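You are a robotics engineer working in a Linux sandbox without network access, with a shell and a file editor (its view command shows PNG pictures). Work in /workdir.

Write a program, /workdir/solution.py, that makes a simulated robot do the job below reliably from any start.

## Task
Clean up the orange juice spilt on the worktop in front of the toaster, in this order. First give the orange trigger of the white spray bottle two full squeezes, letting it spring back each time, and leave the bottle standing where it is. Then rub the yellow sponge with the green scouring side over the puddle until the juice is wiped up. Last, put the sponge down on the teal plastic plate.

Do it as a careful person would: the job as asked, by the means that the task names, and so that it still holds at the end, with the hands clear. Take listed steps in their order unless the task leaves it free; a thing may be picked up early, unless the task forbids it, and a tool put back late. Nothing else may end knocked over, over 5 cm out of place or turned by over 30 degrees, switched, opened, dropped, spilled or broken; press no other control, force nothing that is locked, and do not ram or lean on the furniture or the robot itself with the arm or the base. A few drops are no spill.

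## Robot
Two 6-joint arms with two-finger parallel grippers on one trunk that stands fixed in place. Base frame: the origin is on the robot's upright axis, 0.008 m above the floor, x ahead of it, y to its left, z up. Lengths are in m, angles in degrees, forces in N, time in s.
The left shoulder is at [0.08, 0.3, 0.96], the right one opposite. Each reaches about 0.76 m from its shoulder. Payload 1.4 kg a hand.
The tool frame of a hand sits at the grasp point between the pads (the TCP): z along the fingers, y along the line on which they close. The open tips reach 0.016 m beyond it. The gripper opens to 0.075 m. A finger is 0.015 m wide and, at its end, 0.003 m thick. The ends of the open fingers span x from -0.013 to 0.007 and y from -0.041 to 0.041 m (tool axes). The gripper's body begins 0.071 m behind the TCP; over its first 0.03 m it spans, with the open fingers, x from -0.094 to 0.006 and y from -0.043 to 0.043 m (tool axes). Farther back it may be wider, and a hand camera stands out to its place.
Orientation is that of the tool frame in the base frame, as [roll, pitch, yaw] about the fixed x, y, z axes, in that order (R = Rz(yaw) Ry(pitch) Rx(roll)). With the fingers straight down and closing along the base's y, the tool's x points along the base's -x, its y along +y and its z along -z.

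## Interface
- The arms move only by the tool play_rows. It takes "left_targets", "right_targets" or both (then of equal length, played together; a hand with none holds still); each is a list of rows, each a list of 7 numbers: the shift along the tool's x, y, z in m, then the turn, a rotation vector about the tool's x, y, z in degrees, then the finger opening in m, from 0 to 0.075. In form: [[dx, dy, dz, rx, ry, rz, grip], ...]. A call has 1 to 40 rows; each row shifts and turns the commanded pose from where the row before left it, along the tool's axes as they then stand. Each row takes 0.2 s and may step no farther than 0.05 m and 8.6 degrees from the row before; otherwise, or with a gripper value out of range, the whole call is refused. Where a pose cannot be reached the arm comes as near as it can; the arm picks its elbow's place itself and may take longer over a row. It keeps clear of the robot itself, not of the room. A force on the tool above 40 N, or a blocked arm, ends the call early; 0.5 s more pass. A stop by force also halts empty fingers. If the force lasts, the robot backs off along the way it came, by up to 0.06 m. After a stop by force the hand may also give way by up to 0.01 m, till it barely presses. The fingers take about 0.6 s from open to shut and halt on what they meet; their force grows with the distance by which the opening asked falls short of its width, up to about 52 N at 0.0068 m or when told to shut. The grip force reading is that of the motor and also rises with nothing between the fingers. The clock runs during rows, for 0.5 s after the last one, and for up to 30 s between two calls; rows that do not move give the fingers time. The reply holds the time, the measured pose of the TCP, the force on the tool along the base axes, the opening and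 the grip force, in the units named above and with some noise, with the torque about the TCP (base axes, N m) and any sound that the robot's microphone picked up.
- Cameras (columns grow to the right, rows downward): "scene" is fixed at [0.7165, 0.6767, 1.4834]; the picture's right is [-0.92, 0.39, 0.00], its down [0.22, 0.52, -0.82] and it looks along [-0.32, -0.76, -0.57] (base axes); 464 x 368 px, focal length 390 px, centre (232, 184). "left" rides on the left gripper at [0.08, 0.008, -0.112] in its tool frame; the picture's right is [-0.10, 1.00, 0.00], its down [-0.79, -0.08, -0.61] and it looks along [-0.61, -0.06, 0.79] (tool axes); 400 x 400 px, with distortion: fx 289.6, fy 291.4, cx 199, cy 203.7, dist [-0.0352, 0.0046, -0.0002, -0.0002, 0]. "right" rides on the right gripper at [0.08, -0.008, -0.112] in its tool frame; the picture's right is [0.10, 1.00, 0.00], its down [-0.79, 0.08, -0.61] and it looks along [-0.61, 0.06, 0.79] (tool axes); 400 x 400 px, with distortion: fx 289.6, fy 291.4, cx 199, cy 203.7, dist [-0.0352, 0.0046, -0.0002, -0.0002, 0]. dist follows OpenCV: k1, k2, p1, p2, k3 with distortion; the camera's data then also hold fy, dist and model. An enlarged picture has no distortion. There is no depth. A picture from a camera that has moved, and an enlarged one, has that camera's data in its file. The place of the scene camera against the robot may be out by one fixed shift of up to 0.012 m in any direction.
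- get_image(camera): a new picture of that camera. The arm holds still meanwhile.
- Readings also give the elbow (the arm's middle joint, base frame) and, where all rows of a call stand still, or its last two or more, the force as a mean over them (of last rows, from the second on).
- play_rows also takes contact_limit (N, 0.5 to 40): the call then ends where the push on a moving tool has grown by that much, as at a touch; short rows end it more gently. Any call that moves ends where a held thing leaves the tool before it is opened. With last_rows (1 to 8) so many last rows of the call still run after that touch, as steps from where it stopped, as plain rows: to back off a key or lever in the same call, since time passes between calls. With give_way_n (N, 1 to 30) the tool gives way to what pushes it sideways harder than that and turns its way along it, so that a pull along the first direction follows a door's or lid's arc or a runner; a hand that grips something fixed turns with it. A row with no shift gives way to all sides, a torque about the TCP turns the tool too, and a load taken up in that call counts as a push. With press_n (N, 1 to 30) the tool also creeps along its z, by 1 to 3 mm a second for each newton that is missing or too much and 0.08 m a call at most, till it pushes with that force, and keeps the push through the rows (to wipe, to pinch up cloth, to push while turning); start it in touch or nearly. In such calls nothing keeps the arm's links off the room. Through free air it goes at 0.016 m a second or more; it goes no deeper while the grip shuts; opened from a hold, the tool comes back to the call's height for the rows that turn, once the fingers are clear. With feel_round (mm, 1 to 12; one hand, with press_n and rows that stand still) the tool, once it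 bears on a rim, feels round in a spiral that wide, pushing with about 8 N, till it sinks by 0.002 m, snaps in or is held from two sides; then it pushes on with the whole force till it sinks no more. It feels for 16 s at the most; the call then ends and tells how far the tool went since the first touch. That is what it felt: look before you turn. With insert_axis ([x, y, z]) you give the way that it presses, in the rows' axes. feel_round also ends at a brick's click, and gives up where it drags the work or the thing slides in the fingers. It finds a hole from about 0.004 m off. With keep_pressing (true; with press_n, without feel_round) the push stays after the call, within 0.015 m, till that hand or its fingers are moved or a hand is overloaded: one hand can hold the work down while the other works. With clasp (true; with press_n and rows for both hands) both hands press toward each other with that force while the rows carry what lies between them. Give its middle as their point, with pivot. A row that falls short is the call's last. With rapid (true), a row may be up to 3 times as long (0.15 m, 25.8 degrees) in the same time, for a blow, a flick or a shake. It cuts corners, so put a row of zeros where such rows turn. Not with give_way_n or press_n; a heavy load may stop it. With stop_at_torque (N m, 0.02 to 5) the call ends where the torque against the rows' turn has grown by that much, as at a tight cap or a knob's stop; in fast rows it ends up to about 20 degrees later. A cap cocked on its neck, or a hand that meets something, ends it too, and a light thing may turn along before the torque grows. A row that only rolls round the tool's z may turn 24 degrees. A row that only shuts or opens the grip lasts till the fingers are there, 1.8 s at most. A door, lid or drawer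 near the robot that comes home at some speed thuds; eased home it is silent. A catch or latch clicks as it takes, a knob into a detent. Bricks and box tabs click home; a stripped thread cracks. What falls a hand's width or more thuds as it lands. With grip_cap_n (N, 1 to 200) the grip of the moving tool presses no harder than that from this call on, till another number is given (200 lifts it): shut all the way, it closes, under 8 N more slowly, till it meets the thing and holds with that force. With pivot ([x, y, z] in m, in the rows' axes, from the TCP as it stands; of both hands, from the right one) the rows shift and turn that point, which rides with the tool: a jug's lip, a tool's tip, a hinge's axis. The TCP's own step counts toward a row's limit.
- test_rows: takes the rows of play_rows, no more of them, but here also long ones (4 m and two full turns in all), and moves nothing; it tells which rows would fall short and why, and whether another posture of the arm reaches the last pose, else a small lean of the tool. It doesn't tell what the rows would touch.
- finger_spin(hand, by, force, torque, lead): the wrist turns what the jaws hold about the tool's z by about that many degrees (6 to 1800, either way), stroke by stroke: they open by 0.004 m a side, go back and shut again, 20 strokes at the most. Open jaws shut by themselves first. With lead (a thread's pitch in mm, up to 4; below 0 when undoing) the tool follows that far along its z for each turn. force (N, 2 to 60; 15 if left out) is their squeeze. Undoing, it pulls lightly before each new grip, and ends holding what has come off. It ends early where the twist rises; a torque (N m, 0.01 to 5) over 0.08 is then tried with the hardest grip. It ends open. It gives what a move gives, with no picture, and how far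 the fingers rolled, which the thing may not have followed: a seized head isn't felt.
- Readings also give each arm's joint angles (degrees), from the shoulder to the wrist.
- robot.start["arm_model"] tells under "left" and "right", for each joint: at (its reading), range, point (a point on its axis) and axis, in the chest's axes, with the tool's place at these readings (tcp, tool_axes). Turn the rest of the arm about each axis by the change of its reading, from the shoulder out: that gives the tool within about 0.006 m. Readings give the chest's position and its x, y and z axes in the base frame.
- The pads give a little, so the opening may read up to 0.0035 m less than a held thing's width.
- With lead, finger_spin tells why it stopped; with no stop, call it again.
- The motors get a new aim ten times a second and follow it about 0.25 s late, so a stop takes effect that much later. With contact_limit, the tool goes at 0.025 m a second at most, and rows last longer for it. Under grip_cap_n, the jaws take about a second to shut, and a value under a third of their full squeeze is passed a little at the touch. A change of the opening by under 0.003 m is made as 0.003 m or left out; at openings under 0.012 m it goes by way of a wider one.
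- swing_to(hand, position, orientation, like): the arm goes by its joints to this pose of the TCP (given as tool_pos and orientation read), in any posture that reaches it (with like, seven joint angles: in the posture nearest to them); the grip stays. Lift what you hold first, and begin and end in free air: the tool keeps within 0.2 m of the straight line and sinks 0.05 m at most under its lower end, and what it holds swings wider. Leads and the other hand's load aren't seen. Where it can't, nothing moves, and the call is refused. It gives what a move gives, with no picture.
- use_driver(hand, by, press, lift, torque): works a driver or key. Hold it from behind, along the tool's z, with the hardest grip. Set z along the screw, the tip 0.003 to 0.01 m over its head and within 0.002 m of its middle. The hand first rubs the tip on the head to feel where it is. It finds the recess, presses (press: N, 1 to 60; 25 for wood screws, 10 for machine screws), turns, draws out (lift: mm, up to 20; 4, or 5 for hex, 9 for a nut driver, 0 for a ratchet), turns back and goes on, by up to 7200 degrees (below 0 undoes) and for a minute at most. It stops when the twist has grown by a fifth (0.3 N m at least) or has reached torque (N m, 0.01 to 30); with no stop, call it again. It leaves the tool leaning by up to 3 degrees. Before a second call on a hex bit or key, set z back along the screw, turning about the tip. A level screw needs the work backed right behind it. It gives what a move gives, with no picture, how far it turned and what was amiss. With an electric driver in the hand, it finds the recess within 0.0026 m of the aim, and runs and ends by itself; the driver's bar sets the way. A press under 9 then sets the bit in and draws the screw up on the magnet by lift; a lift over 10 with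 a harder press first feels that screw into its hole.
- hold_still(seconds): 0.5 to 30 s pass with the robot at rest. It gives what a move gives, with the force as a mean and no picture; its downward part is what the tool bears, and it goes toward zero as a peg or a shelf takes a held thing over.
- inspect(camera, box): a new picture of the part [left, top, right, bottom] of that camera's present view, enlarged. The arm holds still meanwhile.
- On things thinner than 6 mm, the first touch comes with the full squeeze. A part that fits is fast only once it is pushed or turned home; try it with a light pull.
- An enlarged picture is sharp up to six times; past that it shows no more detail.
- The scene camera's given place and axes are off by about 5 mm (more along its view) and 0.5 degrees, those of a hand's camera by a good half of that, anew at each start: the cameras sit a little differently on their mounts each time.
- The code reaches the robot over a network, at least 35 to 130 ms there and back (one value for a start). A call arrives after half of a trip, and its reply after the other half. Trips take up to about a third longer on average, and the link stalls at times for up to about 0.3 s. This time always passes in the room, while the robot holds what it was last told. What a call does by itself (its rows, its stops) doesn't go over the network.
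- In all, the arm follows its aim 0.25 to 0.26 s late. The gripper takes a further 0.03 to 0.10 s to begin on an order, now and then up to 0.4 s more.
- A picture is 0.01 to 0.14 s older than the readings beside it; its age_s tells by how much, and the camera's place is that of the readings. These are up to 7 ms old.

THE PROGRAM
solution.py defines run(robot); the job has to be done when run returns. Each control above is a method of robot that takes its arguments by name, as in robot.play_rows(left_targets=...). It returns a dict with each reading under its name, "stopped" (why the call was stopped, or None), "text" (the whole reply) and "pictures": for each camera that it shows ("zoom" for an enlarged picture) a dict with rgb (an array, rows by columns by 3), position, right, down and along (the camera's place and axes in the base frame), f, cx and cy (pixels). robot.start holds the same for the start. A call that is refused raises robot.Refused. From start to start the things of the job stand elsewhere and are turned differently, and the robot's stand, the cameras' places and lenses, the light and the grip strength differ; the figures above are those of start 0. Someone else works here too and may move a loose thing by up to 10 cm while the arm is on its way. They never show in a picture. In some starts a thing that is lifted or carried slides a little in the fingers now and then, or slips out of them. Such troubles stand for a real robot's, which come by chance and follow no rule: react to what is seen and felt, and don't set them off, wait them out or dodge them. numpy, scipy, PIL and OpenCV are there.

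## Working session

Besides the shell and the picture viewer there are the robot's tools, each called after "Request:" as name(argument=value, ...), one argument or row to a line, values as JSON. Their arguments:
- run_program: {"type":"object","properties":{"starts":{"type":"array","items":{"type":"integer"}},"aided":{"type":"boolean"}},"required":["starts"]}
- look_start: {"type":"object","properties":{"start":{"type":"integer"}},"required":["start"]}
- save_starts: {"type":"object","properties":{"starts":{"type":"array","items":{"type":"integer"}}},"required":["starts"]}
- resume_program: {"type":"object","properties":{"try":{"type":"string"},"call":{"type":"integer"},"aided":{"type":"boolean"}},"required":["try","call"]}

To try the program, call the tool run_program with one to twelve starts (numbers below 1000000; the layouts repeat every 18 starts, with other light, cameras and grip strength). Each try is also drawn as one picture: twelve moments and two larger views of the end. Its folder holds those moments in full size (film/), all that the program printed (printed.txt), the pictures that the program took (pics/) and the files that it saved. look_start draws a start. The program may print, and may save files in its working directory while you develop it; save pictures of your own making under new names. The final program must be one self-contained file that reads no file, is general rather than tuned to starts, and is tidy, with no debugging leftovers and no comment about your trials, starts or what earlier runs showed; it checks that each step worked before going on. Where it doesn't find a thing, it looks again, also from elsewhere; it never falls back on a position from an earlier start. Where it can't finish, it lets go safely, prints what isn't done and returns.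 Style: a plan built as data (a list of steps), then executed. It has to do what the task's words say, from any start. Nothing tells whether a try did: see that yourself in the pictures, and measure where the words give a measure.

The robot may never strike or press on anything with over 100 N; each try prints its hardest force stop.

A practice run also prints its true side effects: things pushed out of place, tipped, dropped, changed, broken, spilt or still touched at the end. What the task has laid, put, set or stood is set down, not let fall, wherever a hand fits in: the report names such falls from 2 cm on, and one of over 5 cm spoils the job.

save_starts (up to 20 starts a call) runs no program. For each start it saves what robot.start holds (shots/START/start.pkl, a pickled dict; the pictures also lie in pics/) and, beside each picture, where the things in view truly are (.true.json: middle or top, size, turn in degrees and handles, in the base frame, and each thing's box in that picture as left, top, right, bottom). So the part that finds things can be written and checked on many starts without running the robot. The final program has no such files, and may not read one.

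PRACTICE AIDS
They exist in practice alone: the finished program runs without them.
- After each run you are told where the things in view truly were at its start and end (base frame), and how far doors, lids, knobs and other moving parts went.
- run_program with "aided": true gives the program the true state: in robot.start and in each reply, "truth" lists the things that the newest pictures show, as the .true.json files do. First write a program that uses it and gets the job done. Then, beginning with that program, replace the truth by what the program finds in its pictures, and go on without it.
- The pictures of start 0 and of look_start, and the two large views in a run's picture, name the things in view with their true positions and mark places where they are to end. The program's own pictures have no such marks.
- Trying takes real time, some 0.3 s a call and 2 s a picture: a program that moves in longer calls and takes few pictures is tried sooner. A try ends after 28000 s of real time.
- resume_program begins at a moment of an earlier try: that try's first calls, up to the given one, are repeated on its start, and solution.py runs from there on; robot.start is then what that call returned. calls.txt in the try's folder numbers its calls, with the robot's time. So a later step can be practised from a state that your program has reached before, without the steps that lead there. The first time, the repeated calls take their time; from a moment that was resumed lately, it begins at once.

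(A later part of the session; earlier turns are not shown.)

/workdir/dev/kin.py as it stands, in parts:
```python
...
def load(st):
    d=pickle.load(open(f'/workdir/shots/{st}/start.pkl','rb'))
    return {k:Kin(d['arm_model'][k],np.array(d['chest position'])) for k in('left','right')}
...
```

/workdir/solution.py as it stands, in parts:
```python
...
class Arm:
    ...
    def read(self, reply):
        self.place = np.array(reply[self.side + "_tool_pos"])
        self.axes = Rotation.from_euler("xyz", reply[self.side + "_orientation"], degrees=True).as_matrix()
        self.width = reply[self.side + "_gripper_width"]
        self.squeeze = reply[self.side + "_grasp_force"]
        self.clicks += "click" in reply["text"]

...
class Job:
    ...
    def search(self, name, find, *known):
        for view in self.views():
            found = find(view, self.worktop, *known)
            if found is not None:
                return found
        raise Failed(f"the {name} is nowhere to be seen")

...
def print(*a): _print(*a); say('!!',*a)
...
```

View /workdir/runs/016_start26/film.png

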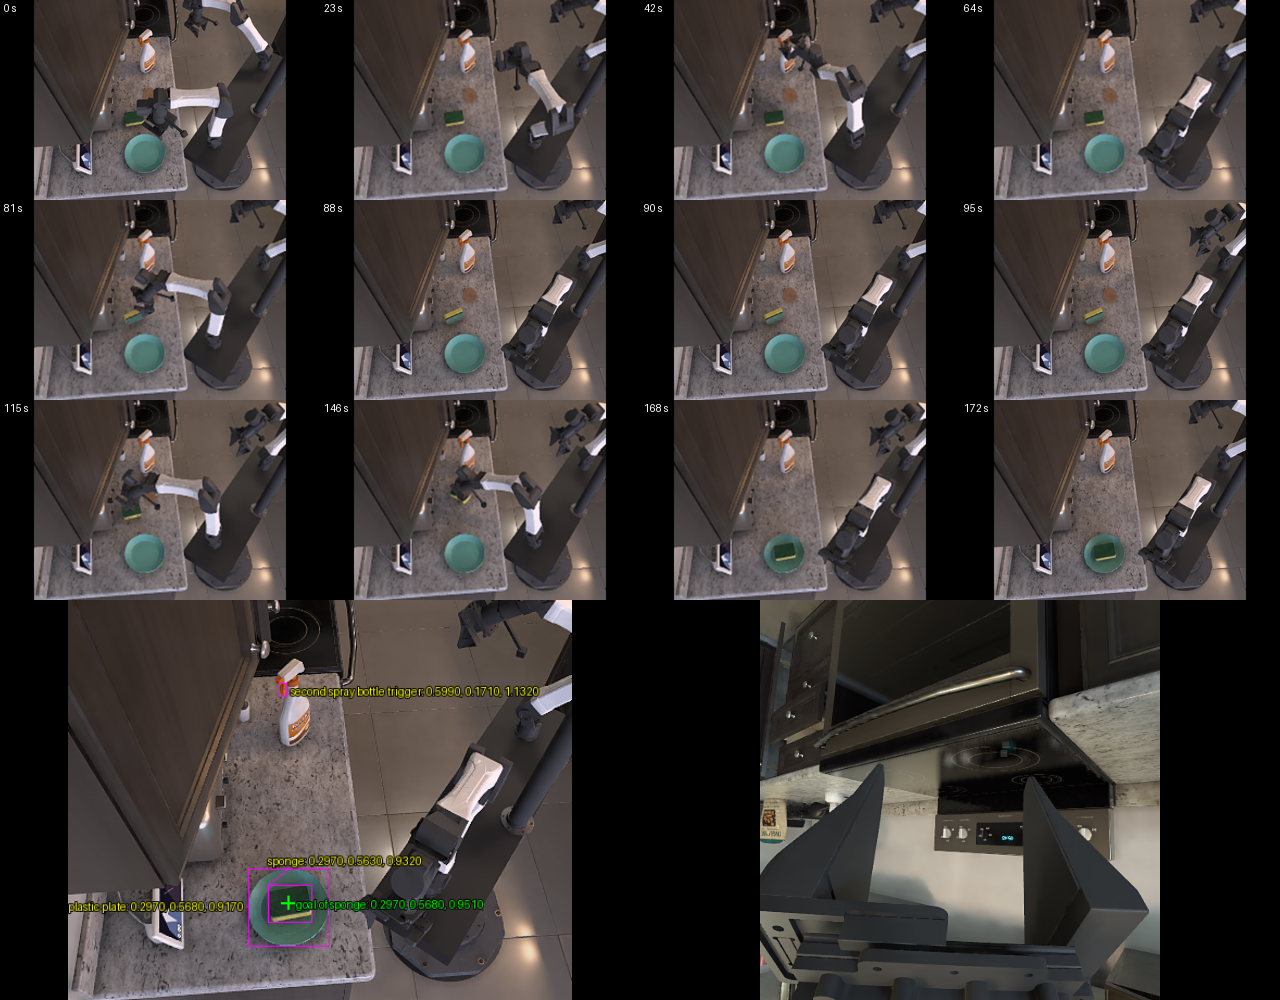

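Request:
run_program(
  starts=[19,22,23,24,25,27,28,31,32,33,34,36],
  aided=true,
)

```text
start 19: the program ran to its end; ended at 135 s after 79 calls; force stops 0; side effects: none; picture: runs/017_start19/film.png
truly, at the start (base frame, m): second spray bottle trigger middle [0.55, -0.286, 1.145], turned to -0.0 degrees (shut 0.0, open 20.0); sponge middle [0.563, -0.001, 0.936]; plastic plate middle [0.652, 0.252, 0.931], turned 36.0 degrees; spray bottle middle [0.526, -0.313, 1.054], turned -132.0 degrees; egg cup middle [0.672, -0.39, 0.947], turned -92.0 degrees; pot cupboard right door middle [0.372, -0.291, 0.492], turned to 15.0 degrees (shut 0.0, open 105.0); pot cupboard left door middle [0.439, 0.133, 0.492], turned to 0.0 degrees (shut 0.0, open 105.0)
truly, at the end (base frame, m): second spray bottle trigger middle [0.551, -0.283, 1.145], turned to -0.0 degrees (shut 0.0, open 20.0); sponge middle [0.654, 0.258, 0.945]; plastic plate middle [0.655, 0.252, 0.931], turned 36.0 degrees; spray bottle middle [0.526, -0.31, 1.054], turned -134.0 degrees; egg cup middle [0.672, -0.39, 0.947], turned -92.0 degrees
truly, parts that move: second spray bottle trigger turns from 0 (shut) to 20 (open) degrees: -0 at the start, -0 to 20 on the way, -0 at the end; pot cupboard right door turns from 0 (shut) to 105 (open) degrees: 15 at the start, 15 to 15 on the way, 15 at the end; pot cupboard left door turns from 0 (shut) to 105 (open) degrees: 0 at the start, 0 to 0 on the way, 0 at the end; right toaster lever slides from 0 (shut) to 68 (open) mm: -0 at the start, -0 to -0 on the way, -0 at the end; left browning slider slides from 0 (shut) to 54 (open) mm: 27 at the start, 27 to 27 on the way, 27 at the end; left toaster lever slides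 from 0 (shut) to 68 (open) mm: -0 at the start, -0 to -0 on the way, -0 at the end; right browning slider slides from 0 (shut) to 54 (open) mm: 27 at the start, 27 to 27 on the way, 27 at the end; add thirty seconds key slides from 0 (shut) to 2 (open) mm: -0 at the start, -0 to -0 on the way, -0 at the end
Done: sprayed twice, wiped up the juice and put the sponge on the plate.

start 22: the program ran to its end; ended at 138 s after 86 calls; force stops 0; side effects: none; picture: runs/017_start22/film.png
truly, at the start (base frame, m): second spray bottle trigger middle [0.531, -0.264, 1.141], turned to -0.0 degrees (shut 0.0, open 20.0); sponge middle [0.469, 0.018, 0.932]; plastic plate middle [0.557, 0.298, 0.927], turned -27.0 degrees; spray bottle middle [0.507, -0.292, 1.051], turned -130.0 degrees; egg cup middle [0.656, -0.363, 0.943], turned -90.0 degrees; pot cupboard right door middle [0.406, -0.27, 0.488], turned to 0.0 degrees (shut 0.0, open 105.0); pot cupboard left door middle [0.349, 0.157, 0.488], turned to 15.8 degrees (shut 0.0, open 105.0)
truly, at the end (base frame, m): second spray bottle trigger middle [0.534, -0.262, 1.141], turned to -0.0 degrees (shut 0.0, open 20.0); sponge middle [0.549, 0.3, 0.941]; plastic plate middle [0.557, 0.298, 0.927], turned -27.0 degrees; spray bottle middle [0.509, -0.289, 1.051], turned -132.0 degrees; egg cup middle [0.656, -0.363, 0.943], turned -90.0 degrees
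truly, parts that move: second spray bottle trigger turns from 0 (shut) to 20 (open) degrees: -0 at the start, -0 to 20 on the way, -0 at the end; pot cupboard right door turns from 0 (shut) to 105 (open) degrees: 0 at the start, 0 to 0 on the way, 0 at the end; pot cupboard left door turns from 0 (shut) to 105 (open) degrees: 15.8 at the start, 15.8 to 15.8 on the way, 15.8 at the end; right toaster lever slides from 0 (shut) to 68 (open) mm: -0 at the start, -0 to -0 on the way, -0 at the end; left toaster lever slides from 0 (shut) to 68 (open) mm: -0 at the start, -0 to -0 on the way, -0 at the end; right browning slider slides from 0 (shut) to 54 (open) mm: 27 at the start, 27 to 27 on the way, 27 at the end; left browning slider slides from 0 (shut) to 54 (open) mm: 27 at the start, 27 to 27 on the way, 27 at the end
Done: sprayed twice, wiped up the juice and put the sponge on the plate.

start 23: the program ran to its end; ended at 138 s after 97 calls; force stops 0; side effects: none; picture: runs/017_start23/film.png
truly, at the start (base frame, m): second spray bottle trigger middle [0.55, -0.267, 1.132], turned to -0.0 degrees (shut 0.0, open 20.0); sponge middle [0.64, 0.03, 0.923]; plastic plate middle [0.608, 0.226, 0.917], turned 167.0 degrees; spray bottle middle [0.524, -0.293, 1.041], turned -135.0 degrees; egg cup middle [0.666, -0.378, 0.934], turned -95.0 degrees; pot cupboard right door middle [0.426, -0.262, 0.479], turned to 0.0 degrees (shut 0.0, open 105.0)
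truly, at the end (base frame, m): second spray bottle trigger middle [0.552, -0.265, 1.132], turned to -0.0 degrees (shut 0.0, open 20.0); sponge middle [0.61, 0.234, 0.932]; plastic plate middle [0.61, 0.226, 0.917], turned 167.0 degrees; spray bottle middle [0.526, -0.29, 1.041], turned -137.0 degrees; egg cup middle [0.666, -0.378, 0.934], turned -95.0 degrees
truly, parts that move: second spray bottle trigger turns from 0 (shut) to 20 (open) degrees: -0 at the start, -0 to 20 on the way, -0 at the end; pot cupboard right door turns from 0 (shut) to 105 (open) degrees: 0 at the start, 0 to 0 on the way, 0 at the end; left browning slider slides from 0 (shut) to 54 (open) mm: 27 at the start, 27 to 27 on the way, 27 at the end; left cancel key slides from 0 (shut) to 2 (open) mm: -0 at the start, -0 to -0 on the way, -0 at the end; right toaster lever slides from 0 (shut) to 68 (open) mm: -0 at the start, -0 to -0 on the way, -0 at the end; left toaster lever slides from 0 (shut) to 68 (open) mm: -0 at the start, -0 to -0 on the way, -0 at the end; right browning slider slides from 0 (shut) to 54 (open) mm: 27 at the start, 27 to 27 on the way, 27 at the end; timer start key slides from 0 (shut) to 2 (open) mm: -0 at the start, -0 to -0 on the way, -0 at the end
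Done: sprayed twice, wiped up the juice and put the sponge on the plate.

start 24: the program ran to its end; ended at 127 s after 87 calls; force stops 0; side effects: none; picture: runs/017_start24/film.png
truly, at the start (base frame, m): second spray bottle trigger middle [0.561, -0.281, 1.133], turned to -0.0 degrees (shut 0.0, open 20.0); sponge middle [0.549, 0.017, 0.925]; plastic plate middle [0.525, 0.276, 0.919], turned 140.0 degrees; spray bottle middle [0.536, -0.308, 1.043], turned -131.0 degrees; egg cup middle [0.683, -0.383, 0.936], turned -91.0 degrees; pot cupboard right door middle [0.368, -0.292, 0.481], turned to 19.3 degrees (shut 0.0, open 105.0); pot cupboard left door middle [0.389, 0.143, 0.481], turned to 15.7 degrees (shut 0.0, open 105.0)
truly, at the end (base frame, m): second spray bottle trigger middle [0.567, -0.275, 1.134], turned to -0.0 degrees (shut 0.0, open 20.0); sponge middle [0.527, 0.282, 0.934]; plastic plate middle [0.528, 0.276, 0.919], turned 140.0 degrees; spray bottle middle [0.542, -0.302, 1.043], turned -132.0 degrees; egg cup middle [0.683, -0.383, 0.936], turned -91.0 degrees
truly, parts that move: second spray bottle trigger turns from 0 (shut) to 20 (open) degrees: -0 at the start, -0 to 20 on the way, -0 at the end; pot cupboard right door turns from 0 (shut) to 105 (open) degrees: 19.3 at the start, 19.3 to 19.3 on the way, 19.3 at the end; pot cupboard left door turns from 0 (shut) to 105 (open) degrees: 15.7 at the start, 15.7 to 15.7 on the way, 15.7 at the end; right toaster lever slides from 0 (shut) to 68 (open) mm: -0 at the start, -0 to -0 on the way, -0 at the end; left browning slider slides from 0 (shut) to 54 (open) mm: 27 at the start, 27 to 27 on the way, 27 at the end; left toaster lever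 slides from 0 (shut) to 68 (open) mm: -0 at the start, -0 to -0 on the way, -0 at the end; right browning slider slides from 0 (shut) to 54 (open) mm: 27 at the start, 27 to 27 on the way, 27 at the end; timer clear key slides from 0 (shut) to 2 (open) mm: -0 at the start, -0 to -0 on the way, -0 at the end
Done: sprayed twice, wiped up the juice and put the sponge on the plate.

start 25: the program ran to its end; ended at 129 s after 87 calls; force stops 0; side effects: none; picture: runs/017_start25/film.png
truly, at the start (base frame, m): second spray bottle trigger middle [0.631, -0.203, 1.145], turned to -0.0 degrees (shut 0.0, open 20.0); sponge middle [0.521, 0.062, 0.936]; plastic plate middle [0.563, 0.252, 0.931], turned 67.0 degrees; spray bottle middle [0.61, -0.233, 1.055], turned -125.0 degrees; egg cup middle [0.764, -0.291, 0.947], turned -85.0 degrees; pot cupboard right door middle [0.507, -0.221, 0.492], turned to 0.0 degrees (shut 0.0, open 105.0); pot cupboard left door middle [0.468, 0.198, 0.492], turned to 0.0 degrees (shut 0.0, open 105.0)
truly, at the end (base frame, m): second spray bottle trigger middle [0.634, -0.197, 1.145], turned to -0.0 degrees (shut 0.0, open 20.0); sponge middle [0.557, 0.255, 0.945]; plastic plate middle [0.563, 0.252, 0.931], turned 67.0 degrees; spray bottle middle [0.614, -0.228, 1.055], turned -123.0 degrees
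truly, parts that move: second spray bottle trigger turns from 0 (shut) to 20 (open) degrees: -0 at the start, -0 to 20 on the way, -0 at the end; pot cupboard right door turns from 0 (shut) to 105 (open) degrees: 0 at the start, 0 to 0 on the way, 0 at the end; pot cupboard left door turns from 0 (shut) to 105 (open) degrees: 0 at the start, 0 to 0 on the way, 0 at the end; left browning slider slides from 0 (shut) to 54 (open) mm: 27 at the start, 27 to 27 on the way, 27 at the end; right toaster lever slides from 0 (shut) to 68 (open) mm: -0 at the start, -0 to -0 on the way, -0 at the end; left toaster lever slides from 0 (shut) to 68 (open) mm: -0 at the start, -0 to -0 on the way, -0 at the end; right browning slider slides from 0 (shut) to 54 (open) mm: 27 at the start, 27 to 27 on the way, 27 at the end
Done: sprayed twice, wiped up the juice and put the sponge on the plate.

start 27: the program ran to its end; ended at 163 s after 99 calls; force stops 0; side effects: none; picture: runs/017_start27/film.png
truly, at the start (base frame, m): second spray bottle trigger middle [0.613, -0.258, 1.131], turned to -0.0 degrees (shut 0.0, open 20.0); sponge middle [0.679, 0.055, 0.922]; plastic plate middle [0.542, 0.284, 0.917], turned -13.0 degrees; spray bottle middle [0.589, -0.285, 1.041], turned -131.0 degrees; egg cup middle [0.736, -0.361, 0.934], turned -91.0 degrees; pot cupboard right door middle [0.488, -0.261, 0.478], turned to 0.0 degrees (shut 0.0, open 105.0)
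truly, at the end (base frame, m): second spray bottle trigger middle [0.615, -0.255, 1.131], turned to -0.0 degrees (shut 0.0, open 20.0); sponge middle [0.544, 0.283, 0.931]; plastic plate middle [0.544, 0.284, 0.917], turned -13.0 degrees; spray bottle middle [0.591, -0.283, 1.041], turned -131.0 degrees
truly, parts that move: second spray bottle trigger turns from 0 (shut) to 20 (open) degrees: -0 at the start, -0 to 20 on the way, -0 at the end; pot cupboard right door turns from 0 (shut) to 105 (open) degrees: 0 at the start, 0 to 0 on the way, 0 at the end; right toaster lever slides from 0 (shut) to 68 (open) mm: -0 at the start, -0 to -0 on the way, -0 at the end; left toaster lever slides from 0 (shut) to 68 (open) mm: -0 at the start, -0 to -0 on the way, -0 at the end; left browning slider slides from 0 (shut) to 54 (open) mm: 27 at the start, 27 to 27 on the way, 27 at the end; right browning slider slides from 0 (shut) to 54 (open) mm: 27 at the start, 27 to 27 on the way, 27 at the end
Done: sprayed twice, wiped up the juice and put the sponge on the plate.

start 28: the program ran to its end; ended at 124 s after 82 calls; force stops 0; side effects: none; picture: runs/017_start28/film.png
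truly, at the start (base frame, m): second spray bottle trigger middle [0.586, -0.294, 1.127], turned to -0.0 degrees (shut 0.0, open 20.0); sponge middle [0.58, 0.032, 0.918]; plastic plate middle [0.568, 0.284, 0.913], turned -41.0 degrees; spray bottle middle [0.563, -0.322, 1.037], turned -130.0 degrees; egg cup middle [0.711, -0.394, 0.929], turned -90.0 degrees; pot cupboard right door middle [0.461, -0.301, 0.474], turned to 0.0 degrees (shut 0.0, open 105.0)
truly, at the end (base frame, m): second spray bottle trigger middle [0.589, -0.291, 1.127], turned to -0.0 degrees (shut 0.0, open 20.0); sponge middle [0.568, 0.289, 0.927]; plastic plate middle [0.568, 0.284, 0.913], turned -41.0 degrees; spray bottle middle [0.565, -0.319, 1.037], turned -131.0 degrees; egg cup middle [0.711, -0.394, 0.929], turned -90.0 degrees
truly, parts that move: second spray bottle trigger turns from 0 (shut) to 20 (open) degrees: -0 at the start, -0 to 20 on the way, -0 at the end; pot cupboard right door turns from 0 (shut) to 105 (open) degrees: 0 at the start, 0 to 0 on the way, 0 at the end; right toaster lever slides from 0 (shut) to 68 (open) mm: -0 at the start, -0 to -0 on the way, -0 at the end; left browning slider slides from 0 (shut) to 54 (open) mm: 27 at the start, 27 to 27 on the way, 27 at the end; left toaster lever slides from 0 (shut) to 68 (open) mm: -0 at the start, -0 to -0 on the way, -0 at the end; right browning slider slides from 0 (shut) to 54 (open) mm: 27 at the start, 27 to 27 on the way, 27 at the end
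Done: sprayed twice, wiped up the juice and put the sponge on the plate.

start 31: the program ran to its end; ended at 152 s after 106 calls; force stops 0; side effects: none; picture: runs/017_start31/film.png
truly, at the start (base frame, m): second spray bottle trigger middle [0.563, -0.247, 1.128], turned to -0.0 degrees (shut 0.0, open 20.0); sponge middle [0.436, 0.044, 0.919]; plastic plate middle [0.485, 0.272, 0.914], turned -42.0 degrees; spray bottle middle [0.542, -0.277, 1.037], turned -126.0 degrees; egg cup middle [0.695, -0.338, 0.93], turned -86.0 degrees; pot cupboard right door middle [0.389, -0.271, 0.475], turned to 14.4 degrees (shut 0.0, open 105.0); pot cupboard left door middle [0.409, 0.158, 0.475], turned to 0.0 degrees (shut 0.0, open 105.0)
truly, at the end (base frame, m): second spray bottle trigger middle [0.567, -0.245, 1.128], turned to -0.0 degrees (shut 0.0, open 20.0); sponge middle [0.497, 0.278, 0.928]; plastic plate middle [0.49, 0.278, 0.914], turned -44.0 degrees; spray bottle middle [0.544, -0.273, 1.037], turned -129.0 degrees; egg cup middle [0.695, -0.338, 0.93], turned -86.0 degrees
truly, parts that move: second spray bottle trigger turns from 0 (shut) to 20 (open) degrees: -0 at the start, -0 to 20 on the way, -0 at the end; pot cupboard right door turns from 0 (shut) to 105 (open) degrees: 14.4 at the start, 14.4 to 14.4 on the way, 14.4 at the end; pot cupboard left door turns from 0 (shut) to 105 (open) degrees: 0 at the start, 0 to 0 on the way, 0 at the end; left browning slider slides from 0 (shut) to 54 (open) mm: 27 at the start, 27 to 27 on the way, 27 at the end; right toaster lever slides from 0 (shut) to 68 (open) mm: -0 at the start, -0 to -0 on the way, -0 at the end; left cancel key slides from 0 (shut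) to 2 (open) mm: -0 at the start, -0 to -0 on the way, -0 at the end; left toaster lever slides from 0 (shut) to 68 (open) mm: -0 at the start, -0 to -0 on the way, -0 at the end; right browning slider slides from 0 (shut) to 54 (open) mm: 27 at the start, 27 to 27 on the way, 27 at the end
Done: sprayed twice, wiped up the juice and put the sponge on the plate.

start 32: the program ran to its end; ended at 122 s after 85 calls; force stops 0; side effects: none; picture: runs/017_start32/film.png
truly, at the start (base frame, m): second spray bottle trigger middle [0.588, -0.146, 1.144], turned to -0.0 degrees (shut 0.0, open 20.0); sponge middle [0.525, 0.141, 0.935]; plastic plate middle [0.59, 0.364, 0.93], turned 89.0 degrees; spray bottle middle [0.568, -0.177, 1.054], turned -123.0 degrees; pot cupboard left door middle [0.415, 0.251, 0.491], turned to 0.0 degrees (shut 0.0, open 105.0); egg cup middle [0.723, -0.231, 0.947], turned -83.0 degrees; pot cupboard right door middle [0.421, -0.175, 0.491], turned to 12.5 degrees (shut 0.0, open 105.0); left browning slider middle [0.72, 0.157, 0.963], slid to 0.027 (shut 0.0, open 0.054)
truly, at the end (base frame, m): second spray bottle trigger middle [0.589, -0.142, 1.144], turned to -0.0 degrees (shut 0.0, open 20.0); sponge middle [0.586, 0.368, 0.944]; plastic plate middle [0.591, 0.364, 0.93], turned 89.0 degrees; spray bottle middle [0.569, -0.173, 1.054], turned -123.0 degrees; egg cup middle [0.723, -0.231, 0.947], turned -83.0 degrees
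truly, parts that move: second spray bottle trigger turns from 0 (shut) to 20 (open) degrees: -0 at the start, -0 to 20 on the way, -0 at the end; pot cupboard left door turns from 0 (shut) to 105 (open) degrees: 0 at the start, 0 to 0 on the way, 0 at the end; pot cupboard right door turns from 0 (shut) to 105 (open) degrees: 12.5 at the start, 12.5 to 12.5 on the way, 12.5 at the end; left browning slider slides from 0 (shut) to 54 (open) mm: 27 at the start, 27 to 27 on the way, 27 at the end; left cancel key slides from 0 (shut) to 2 (open) mm: -0 at the start, -0 to -0 on the way, -0 at the end; right toaster lever slides from 0 (shut) to 68 (open) mm: -0 at the start, -0 to -0 on the way, -0 at the end; left toaster lever slides from 0 (shut) to 68 (open) mm: -0 at the start, -0 to -0 on the way, -0 at the end; right browning slider slides from 0 (shut) to 54 (open) mm: 27 at the start, 27 to 27 on the way, 27 at the end
Done: sprayed twice, wiped up the juice and put the sponge on the plate.

start 33: the program ran to its end; ended at 127 s after 90 calls; force stops 0; side effects: none; picture: runs/017_start33/film.png
truly, at the start (base frame, m): second spray bottle trigger middle [0.542, -0.226, 1.14], turned to -0.0 degrees (shut 0.0, open 20.0); sponge middle [0.515, 0.118, 0.931]; plastic plate middle [0.493, 0.341, 0.926], turned -95.0 degrees; spray bottle middle [0.52, -0.256, 1.05], turned -126.0 degrees; egg cup middle [0.673, -0.318, 0.943], turned -86.0 degrees; pot cupboard right door middle [0.418, -0.24, 0.487], turned to 0.0 degrees (shut 0.0, open 105.0)
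truly, at the end (base frame, m): second spray bottle trigger middle [0.545, -0.224, 1.14], turned to -0.0 degrees (shut 0.0, open 20.0); sponge middle [0.488, 0.347, 0.94]; plastic plate middle [0.493, 0.341, 0.926], turned -95.0 degrees; spray bottle middle [0.522, -0.253, 1.05], turned -128.0 degrees; egg cup middle [0.673, -0.318, 0.943], turned -86.0 degrees
truly, parts that move: second spray bottle trigger turns from 0 (shut) to 20 (open) degrees: -0 at the start, -0 to 20 on the way, -0 at the end; pot cupboard right door turns from 0 (shut) to 105 (open) degrees: 0 at the start, 0 to 0 on the way, 0 at the end; right cancel key slides from 0 (shut) to 2 (open) mm: -0 at the start, -0 to -0 on the way, -0 at the end; left cancel key slides from 0 (shut) to 2 (open) mm: -0 at the start, -0 to -0 on the way, -0 at the end; right toaster lever slides from 0 (shut) to 68 (open) mm: -0 at the start, -0 to -0 on the way, -0 at the end; left toaster lever slides from 0 (shut) to 68 (open) mm: -0 at the start, -0 to -0 on the way, -0 at the end; left browning slider slides from 0 (shut) to 54 (open) mm: 27 at the start, 27 to 27 on the way, 27 at the end; right browning slider slides from 0 (shut) to 54 (open) mm: 27 at the start, 27 to 27 on the way, 27 at the end
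Done: sprayed twice, wiped up the juice and put the sponge on the plate.

start 34: the program ran to its end; ended at 119 s after 83 calls; force stops 0; side effects: none; picture: runs/017_start34/film.png
truly, at the start (base frame, m): second spray bottle trigger middle [0.5, -0.305, 1.129], turned to -0.0 degrees (shut 0.0, open 20.0); sponge middle [0.534, 0.016, 0.92]; plastic plate middle [0.538, 0.238, 0.915], turned 6.0 degrees; spray bottle middle [0.476, -0.333, 1.039], turned -131.0 degrees; egg cup middle [0.624, -0.407, 0.932], turned -91.0 degrees
truly, at the end (base frame, m): second spray bottle trigger middle [0.502, -0.303, 1.129], turned to -0.0 degrees (shut 0.0, open 20.0); sponge middle [0.542, 0.241, 0.929]; plastic plate middle [0.54, 0.238, 0.915], turned 6.0 degrees; spray bottle middle [0.477, -0.33, 1.039], turned -133.0 degrees; egg cup middle [0.624, -0.407, 0.932], turned -91.0 degrees; right browning slider middle [0.67, -0.157, 0.948], slid to 0.027 (shut 0.0, open 0.054)
truly, parts that move: second spray bottle trigger turns from 0 (shut) to 20 (open) degrees: -0 at the start, -0 to 20 on the way, -0 at the end; right browning slider slides from 0 (shut) to 54 (open) mm: 27 at the start, 27 to 27 on the way, 27 at the end; right toaster lever slides from 0 (shut) to 68 (open) mm: -0 at the start, -0 to -0 on the way, -0 at the end; left browning slider slides from 0 (shut) to 54 (open) mm: 27 at the start, 27 to 27 on the way, 27 at the end; left toaster lever slides from 0 (shut) to 68 (open) mm: -0 at the start, -0 to -0 on the way, -0 at the end; add thirty seconds key slides from 0 (shut) to 2 (open) mm: -0 at the start, -0 to -0 on the way, -0 at the end
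Done: sprayed twice, wiped up the juice and put the sponge on the plate.

start 36: the program ran to its end; ended at 117 s after 78 calls; force stops 0; side effects: none; picture: runs/017_start36/film.png
truly, at the start (base frame, m): second spray bottle trigger middle [0.552, -0.285, 1.127], turned to -0.0 degrees (shut 0.0, open 20.0); sponge middle [0.433, -0.009, 0.918]; plastic plate middle [0.623, 0.242, 0.913], turned 7.0 degrees; spray bottle middle [0.528, -0.313, 1.037], turned -130.0 degrees; egg cup middle [0.676, -0.386, 0.929], turned -90.0 degrees; pot cupboard right door middle [0.427, -0.291, 0.474], turned to 0.0 degrees (shut 0.0, open 105.0)
truly, at the end (base frame, m): second spray bottle trigger middle [0.554, -0.283, 1.127], turned to -0.0 degrees (shut 0.0, open 20.0); sponge middle [0.623, 0.249, 0.927]; plastic plate middle [0.627, 0.242, 0.913], turned 7.0 degrees; spray bottle middle [0.53, -0.311, 1.037], turned -131.0 degrees; egg cup middle [0.676, -0.386, 0.929], turned -90.0 degrees
truly, parts that move: second spray bottle trigger turns from 0 (shut) to 20 (open) degrees: -0 at the start, -0 to 20 on the way, -0 at the end; pot cupboard right door turns from 0 (shut) to 105 (open) degrees: 0 at the start, 0 to 0 on the way, 0 at the end; right toaster lever slides from 0 (shut) to 68 (open) mm: -0 at the start, -0 to -0 on the way, -0 at the end; left toaster lever slides from 0 (shut) to 68 (open) mm: -0 at the start, -0 to -0 on the way, -0 at the end; left browning slider slides from 0 (shut) to 54 (open) mm: 27 at the start, 27 to 27 on the way, 27 at the end; right browning slider slides from 0 (shut) to 54 (open) mm: 27 at the start, 27 to 27 on the way, 27 at the end
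Done: sprayed twice, wiped up the juice and put the sponge on the plate.
```

```bash
cd /workdir/dev && cp ../solution.py good_dbg_v1.py && cat > st.py <<'E'
import re,sys,glob,pickle,numpy as np
for pat in sys.argv[1:]:
  for run in sorted(glob.glob(f'/workdir/runs/{pat}*')):
    T=open(run+'/trace.txt').read().split('\n'); o=[]; pad=tips=None; best={}; pic=None; fmax=0
    for l in T:
        if m:=re.search(r'pad (\[.*?\])',l): pad=re.sub(r'\s+',' ',m[1])
        if m:=re.search(r'tips (\[.*?\])',l): tips=re.sub(r'\s+',' ',m[1])
        if m:=re.match(r'#(\d+) (get_image|inspect)',l): pic=m[1]
        if m:=re.match(r'   > fit (\w+).* ([SH]) \[.* m (\S+)',l): k=(pic,m[1][:3]+m[2]); best[k]=max(best.get(k,0),float(m[3]))
        if m:=re.search(r' F \[(.*?)\]',l): fmax=max(fmax,np.linalg.norm(eval(m[1])))
        if 'grip_cap' in l: m=re.search(r' ([lr]) n=.* w (\S+) (\S+)',l); o.append(f"SQ{m[1]}{pad} {m[2]} {m[3]}{'c' if 'click' in l else '-'}")
        elif 'heard' in l: o.append('HEARD'+l.split()[0]+re.search(r"heard: ([^']*)",l)[1])
        if l.startswith('== wipe'): o.append('tips'+str(tips))
        if 'stopped in' in l: o.append('STOP'+l.split()[0]+re.search(r'hand\): (.{20})',l)[1])
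        if 'out of reach' in l: o.append('OOR'+l.split()[0])
        if l.startswith('!!') and 'Done' not in l: o.append(l)
        if m:=re.match(r'   > stains (.*) expected \[(.*)\]',l):
            e=np.array([float(x) for x in m[2].split()])[:2]; o.append('st'+str([(n,int(1e3*np.linalg.norm(p-e))) for n,p,_ in eval(m[1])][:3]).replace(' ',''))
    print(run[14:],*o,'F%.0f'%fmax,[f'{k[1]}{k[0]}:{v}' for k,v in best.items() if v<.8] or '')
    L=pickle.load(open(run+'/log.pkl','rb')); last={}
    for i,(n,k,r) in enumerate(L):
        for t in r.get('truth') or []:
            if 'centre' in t and r.get('pictures'):
                p=np.array(t['centre']); q=last.get(t['name'])
                if q is not None and np.linalg.norm(p-q[0])>.012 and (t['name']!='sponge' or not any(x[0]=='play_rows' and x[2]['left_tool_pos'][2]<.97 and x[2]['time']>5 for x in L[q[1]:i])): print('    MOVED',t['name'],q[1],i,q[0],p)
                last[t['name']]=p,i
E
python3 st.py 017
```

```text
017_start19 SQr[ 15.5 -0.5 -13.2] 0.0482 29.3c SQr[ 14.3 -1.6 -15.1] 0.0482 30.3c st[(13504,19),(473,115),(43,89)] tips[-3.1 -1.3 23.9] st[] F15 
    MOVED sponge 68 70 [0.59  0.045 0.966] [0.66  0.258 0.981]
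017_start22 SQl[ 17.8 1.6 -15.2] 0.0472 29.8c SQl[ 15.2 -0.7 -14.3] 0.0436 27.6c st[(12300,23)] STOP#62the held thing left  tips[-8.3 -1. 18.7] st[] F18 
    MOVED sponge 75 77 [0.512 0.062 0.97 ] [0.54  0.293 0.973]
017_start23 SQl[ 13.4 1.4 -12.1] 0.047 32.0c SQl[ 15.9 1. -12.4] 0.0487 33.8c st[(13002,41),(416,59),(46,71)] STOP#73the held thing left  tips[-4.4 1. 18.7] st[] F19 
    MOVED sponge 57 64 [0.64  0.03  0.923] [0.599 0.051 0.923]
    MOVED sponge 86 88 [0.578 0.077 0.952] [0.609 0.237 0.953]
017_start24 SQr[ 16. -2.6 -11.9] 0.0465 31.1c SQr[ 16.1 0.7 -14.9] 0.0421 30.6c st[(13832,58),(495,67),(39,240)] tips[-2.9 0.5 19.1] st[] F12 
    MOVED sponge 76 78 [0.541 0.065 0.954] [0.534 0.283 0.959]
017_start25 SQr[ 18. 2.2 -10.5] 0.0423 29.4c SQr[ 16.1 -0.7 -14.9] 0.0426 32.3c st[(10355,24),(1209,85)] tips[-5.7 1. 18.9] st[] F13 ['plaS50:0.75']
    MOVED sponge 76 78 [0.557 0.124 0.966] [0.548 0.255 0.966]
017_start27 SQr[ 15.9 -0.2 -14. ] 0.0434 33.7c SQr[ 13.1 -1.2 -14.8] 0.0437 33.8c st[(10784,94),(632,227)] tips[-4.2 0.2 18.4] st[] F17 
017_start28 SQr[ 15.8 -0.1 -12.8] 0.0475 34.7c SQr[ 16.6 -1.2 -13.5] 0.0475 33.8c st[(11969,24),(506,119)] tips[-4.1 0.6 24.1] st[] F15 
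017_start31 SQl[ 16.9 -0.1 -14.2] 0.044 30.1c SQl[ 17.4 -2.9 -12.1] 0.0465 31.2c st[(10407,24)] STOP#81the held thing left  tips[-6.2 0.5 16.3] st[] OOR#98 F16 ['spoH65:0.73']
017_start32 SQl[ 17.2 0.2 -14. ] 0.049 32.2c SQl[ 16.7 1.7 -11.7] 0.049 33.6c OOR#31 st[(10374,67),(1714,118),(133,158)] STOP#61the held thing left  tips[-7.9 -0. 19.5] st[] F13 
    MOVED sponge 74 76 [0.556 0.178 0.965] [0.576 0.369 0.972]
017_start33 SQl[ 15.1 -0.8 -14.7] 0.0439 32.5c SQl[ 16.3 -0.3 -12.6] 0.0489 31.9c st[(11553,45),(158,176)] STOP#66the held thing left  tips[-8.7 -0.4 21.5] st[] F13 
    MOVED sponge 79 81 [0.492 0.104 0.967] [0.485 0.35  0.968]
017_start34 SQr[ 16.6 0.5 -13.6] 0.0466 32.8c SQr[ 13.3 -0.9 -13.2] 0.0466 33.4c st[(15384,12),(267,104),(54,117)] STOP#59the held thing left  tips[-6. -0.1 17.1] st[] F12 
    MOVED sponge 72 74 [0.507 0.025 0.949] [0.542 0.241 0.956]
017_start36 SQr[ 14.8 1.2 -11.4] 0.0433 31.4c SQr[ 13.6 -1.2 -13.4] 0.0473 31.0c st[(13640,45),(663,121)] tips[-4.3 -0. 20.4] st[] F10 
    MOVED sponge 66 68 [0.575 0.059 0.946] [0.626 0.254 0.961]
```

```bash
cd /workdir/dev; cat mk.sh; wc -l parts/*.py dbg.py; cat parts/a_head.py parts/b_arm.py
```

```text
cd /workdir/dev; cat parts/a_head.py parts/b_arm.py parts/c_vision.py parts/d_job.py > lib.py; cat lib.py "$@" > ../solution.py; python3 -c "import ast;ast.parse(open('/workdir/solution.py').read())"
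   70 parts/a_head.py
  178 parts/b_arm.py
  421 parts/c_vision.py
  480 parts/d_job.py
   52 dbg.py
 1201 total
"""Spray twice, wipe up the juice with the sponge, and put the sponge on the plate.

The scene camera finds the things, the hand cameras guide the last centimetres, and heights
are felt. Lengths are in metres and angles in degrees, in the robot's base frame.
"""
from collections import namedtuple
from contextlib import suppress
from itertools import product

import cv2
import numpy as np
from scipy.ndimage import binary_opening
from scipy.optimize import least_squares
from scipy.spatial.transform import Rotation

UP = np.array([0.0, 0.0, 1.0])
OPEN = 0.075
USUAL_WORKTOP = 0.91                # only where the search for the real height begins
SPONGE_SIZE = np.array([0.095, 0.065, 0.03])
PLATE_RADIUS, PLATE_HEIGHT = 0.095, 0.022
BOTTLE_RADIUS, BOTTLE_HEIGHT = 0.06, 0.27
COLLAR_FOOT = 0.21                  # height of the bottle's collar over its foot


class Failed(Exception):
    """A step cannot be done."""


# ---------------------------------------------------------------- geometry

def unit(vector):
    return np.asarray(vector, float) / np.linalg.norm(vector)


def towards(heading):
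    return np.array([np.cos(np.radians(heading)), np.sin(np.radians(heading)), 0.0])


def heading_of(vector):
    return float(np.degrees(np.arctan2(vector[1], vector[0])))


def wrap(angle, period=360):
    return (angle + period / 2) % period - period / 2


def flat_distance(a, b):
    return np.linalg.norm((np.asarray(a) - b)[..., :2], axis=-1)


def at_height(point, height):
    return np.array([point[0], point[1], height])


def turn(rotation_vector):
    return cv2.Rodrigues(np.radians(np.asarray(rotation_vector, float)))[0]


def turn_between(start, end):
    """Rotation vector from one orientation to another, in the axes of the first."""
    return Rotation.from_matrix(start.T @ end).as_rotvec(degrees=True)


def hand_axes(heading, dip):
    """Tool axes for fingers that point along heading, dip below level and close level."""
    along = towards(heading) * np.cos(np.radians(dip)) - UP * np.sin(np.radians(dip))
    across = towards(heading + 90)
    return np.column_stack([np.cross(across, along), across, along])


# ---------------------------------------------------------------- arms

HAND_BALLS = np.array([[0.08, 0, -0.112, 0.018], [0.04, 0, -0.112, 0.012],
                       [0, 0.04, 0.005, 0.012], [0, -0.04, 0.005, 0.012],
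                       [-0.02, 0.035, -0.035, 0.028], [-0.02, -0.035, -0.035, 0.028],
                       [-0.044, 0.02, -0.085, 0.052], [-0.044, -0.02, -0.085, 0.052],
                       [-0.044, 0, -0.16, 0.06]])


class Kinematics:
    """A swivel, three parallel pitch joints, and a wrist that yaws and rolls."""

    def __init__(self, model, start):
        chest, chest_axes = np.array(start["chest position"]), np.array(start["chest axes"])
        self.at, self.limits = np.array(model["at"]), np.array(model["range"])
        self.points = points = np.array(model["point"]) @ chest_axes + chest
        self.hinges = hinges = np.array(model["axis"]) @ chest_axes
        self.place = np.array(model["tcp"]) @ chest_axes + chest
        self.axes = (np.array(model["tool_axes"]) @ chest_axes).T
        wrist = points[6] + hinges[6] * ((points[5] - points[6]) @ hinges[6])
        self.wrist = self.axes.T @ (wrist - self.place)
        self.links = np.linalg.norm([points[3] - points[1], points[4] - points[3], wrist - points[4]], axis=1)
        self.shoulder_offset = (points[1] - points[0]) @ np.cross(hinges[1], UP)
        self.senses = np.sign([hinges[0][2], 1, 0, 1, 1, hinges[5] @ np.cross(wrist - points[4], hinges[1]),
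                               hinges[6] @ self.axes[:, 2]])
        self.zeros = np.zeros(7)
        self.zeros = self.at - self.joints(self.place, self.axes)
        self.limits[2] = -360, 360
        self.limits[3, 0] = self.zeros[3] + 6

    def chain(self, joints):
        """The joints' places followed by the tool's, and the tool's axes."""
        points, axes = np.vstack([self.points, self.place]), self.axes
        for i in reversed(range(len(joints))):
            swing = turn(self.hinges[i] * (joints[i] - self.at[i]))
            points[i + 1:], axes = points[i] + (points[i + 1:] - points[i]) @ swing.T, swing @ axes
        return points, axes

    def pose(self, joints):
        points, axes = self.chain(joints)
        return points[-1], axes

    def joints(self, place, axes):
        """Joint readings for a pose; too far away, the elbow comes out straight."""
        upper, fore, hand = self.links
        wrist = place + axes @ self.wrist
        swivel = heading_of(wrist - self.points[0])
        out, side = towards(swivel), towards(swivel + 90)
        link = unit(axes[:, 2] - side * (axes[:, 2] @ side))
        hinge = np.cross(link, side)
        reach = (wrist - link * hand - self.points[0]) @ out - self.shoulder_offset
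        rise = (wrist - link * hand - self.points[1]) @ UP
        elbow = np.arccos(np.clip((reach ** 2 + rise ** 2 - upper ** 2 - fore ** 2) / (2 * upper * fore), -1, 1))
        shoulder = np.arctan2(reach, rise) - np.arctan2(fore * np.sin(elbow), upper + fore * np.cos(elbow))
        pitch = wrap(np.arctan2(link @ out, link[2]) - shoulder - elbow, 2 * np.pi)
        yaw = np.arcsin(np.clip(axes[:, 2] @ side, -1, 1))
        roll = np.arctan2(axes[:, 1] @ hinge, -axes[:, 0] @ hinge)
        return self.zeros + self.senses * np.r_[swivel, np.degrees([shoulder, 0, elbow, pitch, yaw, roll])]

    def slack(self, place, axes):
        """Degrees left to the nearest joint limit; below zero where the pose is out of reach."""
        joints = self.joints(place, axes)
        return min((joints - self.limits[:, 0]).min(), (self.limits[:, 1] - joints).min())


def hand_balls(place, axes):
    """Middles and radii of balls that enclose the camera, fingers, gripper and wrist."""
    return HAND_BALLS[:, :3] @ axes.T + place, HAND_BALLS[:, 3]


class Arm:
    """One arm: its readings, and the pose that it has been told to take."""

    FRICTION_LAG = np.array([0.17, 0.42, 0.0, 0.4, 0.33, 0.22, 0.2])

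    def __init__(self, robot, side):
        self.robot, self.side = robot, side
        self.kinematics = Kinematics(robot.start["arm_model"][side], robot.start)
        self.base = self.kinematics.points[0]
        self.clicks = 0
        self.read(robot.start)
        self.aim, self.aim_axes, self.opening = self.place, self.axes, OPEN
        self.way_out = None         # the pose by which the hand gets clear of what it is at
        self.mount_votes = None
        self.lag = np.zeros(7)      # how far friction holds each joint behind its aim

    def read(self, reply):
        self.place = np.array(reply[self.side + "_tool_pos"])
        self.axes = Rotation.from_euler("xyz", reply[self.side + "_orientation"], degrees=True).as_matrix()
        self.width = reply[self.side + "_gripper_width"]
        self.squeeze = reply[self.side + "_grasp_force"]
        self.clicks += "click" in reply["text"]

    def bearing(self, point):
        return heading_of(point - self.base)

    def balls(self, place, axes):
        """Middles and radii of balls that enclose the whole arm."""
        points = self.kinematics.chain(self.kinematics.joints(place, axes))[0][[0, 3, 4, 5]]
        links = np.linspace(points[:-1], points[1:], 8).reshape(-1, 3)
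        middles, radii = hand_balls(place, axes)
        return np.vstack([middles, links, points[1]]), np.r_[radii, np.full(len(links), 0.06), 0.09]

    def reaches(self, poses, slack=1.0):
        return all(self.kinematics.slack(*pose) >= slack for pose in poses)

    def follow(self, poses, openings=None, **options):
        """Play one row for each pose. False if the arm was stopped or fell short."""
        openings = [self.opening] * len(poses) if openings is None else openings
        rows = []
        for (place, axes), opening in zip(poses, openings):
            shift, twist = self.aim_axes.T @ (place - self.aim), turn_between(self.aim_axes, axes)
            rows.append([float(value) for value in (*shift, *twist, opening)])
            change = self.kinematics.joints(place, axes) - self.kinematics.joints(self.aim, self.aim_axes)
            self.lag = np.clip(self.lag + change, -self.FRICTION_LAG, self.FRICTION_LAG)
            self.aim, self.aim_axes, self.opening = place, axes, opening
        for first in range(0, len(rows), 40):
            reply = self.robot.play_rows(**{self.side + "_targets": rows[first:first + 40]}, **options)
            self.read(reply)
            if reply["stopped"] or "out of reach" in reply["text"]:
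                self.aim, self.aim_axes = self.place, self.axes
                return False
        return True

    def line(self, place, axes=None, speed=0.1):
        return straight((self.aim, self.aim_axes), (place, self.aim_axes if axes is None else axes), speed)

    def move(self, place, axes=None, speed=0.1, **options):
        return self.follow(self.line(place, axes, speed), **options)

    def settle(self, place, axes, tolerance=0.002, speed=0.06, tries=3):
        """Bring the reading to a pose in free air, aiming past it by the joints' lag and sag."""
        joints, limits = self.kinematics.joints, self.kinematics.limits
        for _ in range(tries):
            way = joints(place, axes) - joints(self.place, self.axes)
            lag = np.where(np.abs(way) > 0.1, np.sign(way) * self.FRICTION_LAG, self.lag)
            aim = joints(self.aim, self.aim_axes) + way + lag - self.lag
            self.move(*self.kinematics.pose(np.clip(aim, limits[:, 0] + 0.6, limits[:, 1] - 0.6)), speed)
            if self.is_at((place, axes), tolerance):
                break

    def is_at(self, pose, tolerance):
        """Whether the hand is at a pose, within a tolerance along each of the tool's axes."""
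        place, axes = pose
        return (np.abs((self.place - place) @ axes) < tolerance).all() and np.linalg.norm(turn_between(self.axes, axes)) < 4

    def home_in(self, target, look, tolerance):
        """Move and look in turn, till the hand is at a target that follows what is seen."""
        for _ in range(4):
            self.settle(*target(), tolerance=0.7 * np.asarray(tolerance), tries=5)
            look()
            if self.is_at(target(), tolerance):
                break

    def grip(self, opening, **options):
        """Move the fingers; a stop halts them, so they get a second call then."""
        for _ in range(2):
            if self.follow([(self.aim, self.aim_axes)] * 4, [opening] * 4, **options):
                break

    def arc(self, start, end):
        """Poses that the hand passes when all joints turn evenly."""
        limits = self.kinematics.limits
        first, last = (np.clip(self.kinematics.joints(*pose), limits[:, 0] + 1, limits[:, 1] - 1)
                       for pose in (start, end))
        count = int(np.abs(last - first).max() / 4) + 2
        stations = [start] + [self.kinematics.pose(q) for q in np.linspace(first, last, count)[1:-1]] + [end]
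        return [pose for a, b in zip(stations, stations[1:]) for pose in straight(a, b, 0.22)]


def straight(start, end, speed):
    """Poses, one for each row, on the straight way between two poses."""
    twist = turn_between(start[1], end[1])
    count = int(max(np.linalg.norm(end[0] - start[0]) / (0.2 * speed), np.linalg.norm(twist) / 7)) + 1
    return [(start[0] + (end[0] - start[0]) * share, start[1] @ turn(twist * share))
            for share in np.arange(1, count + 1) / count]
```

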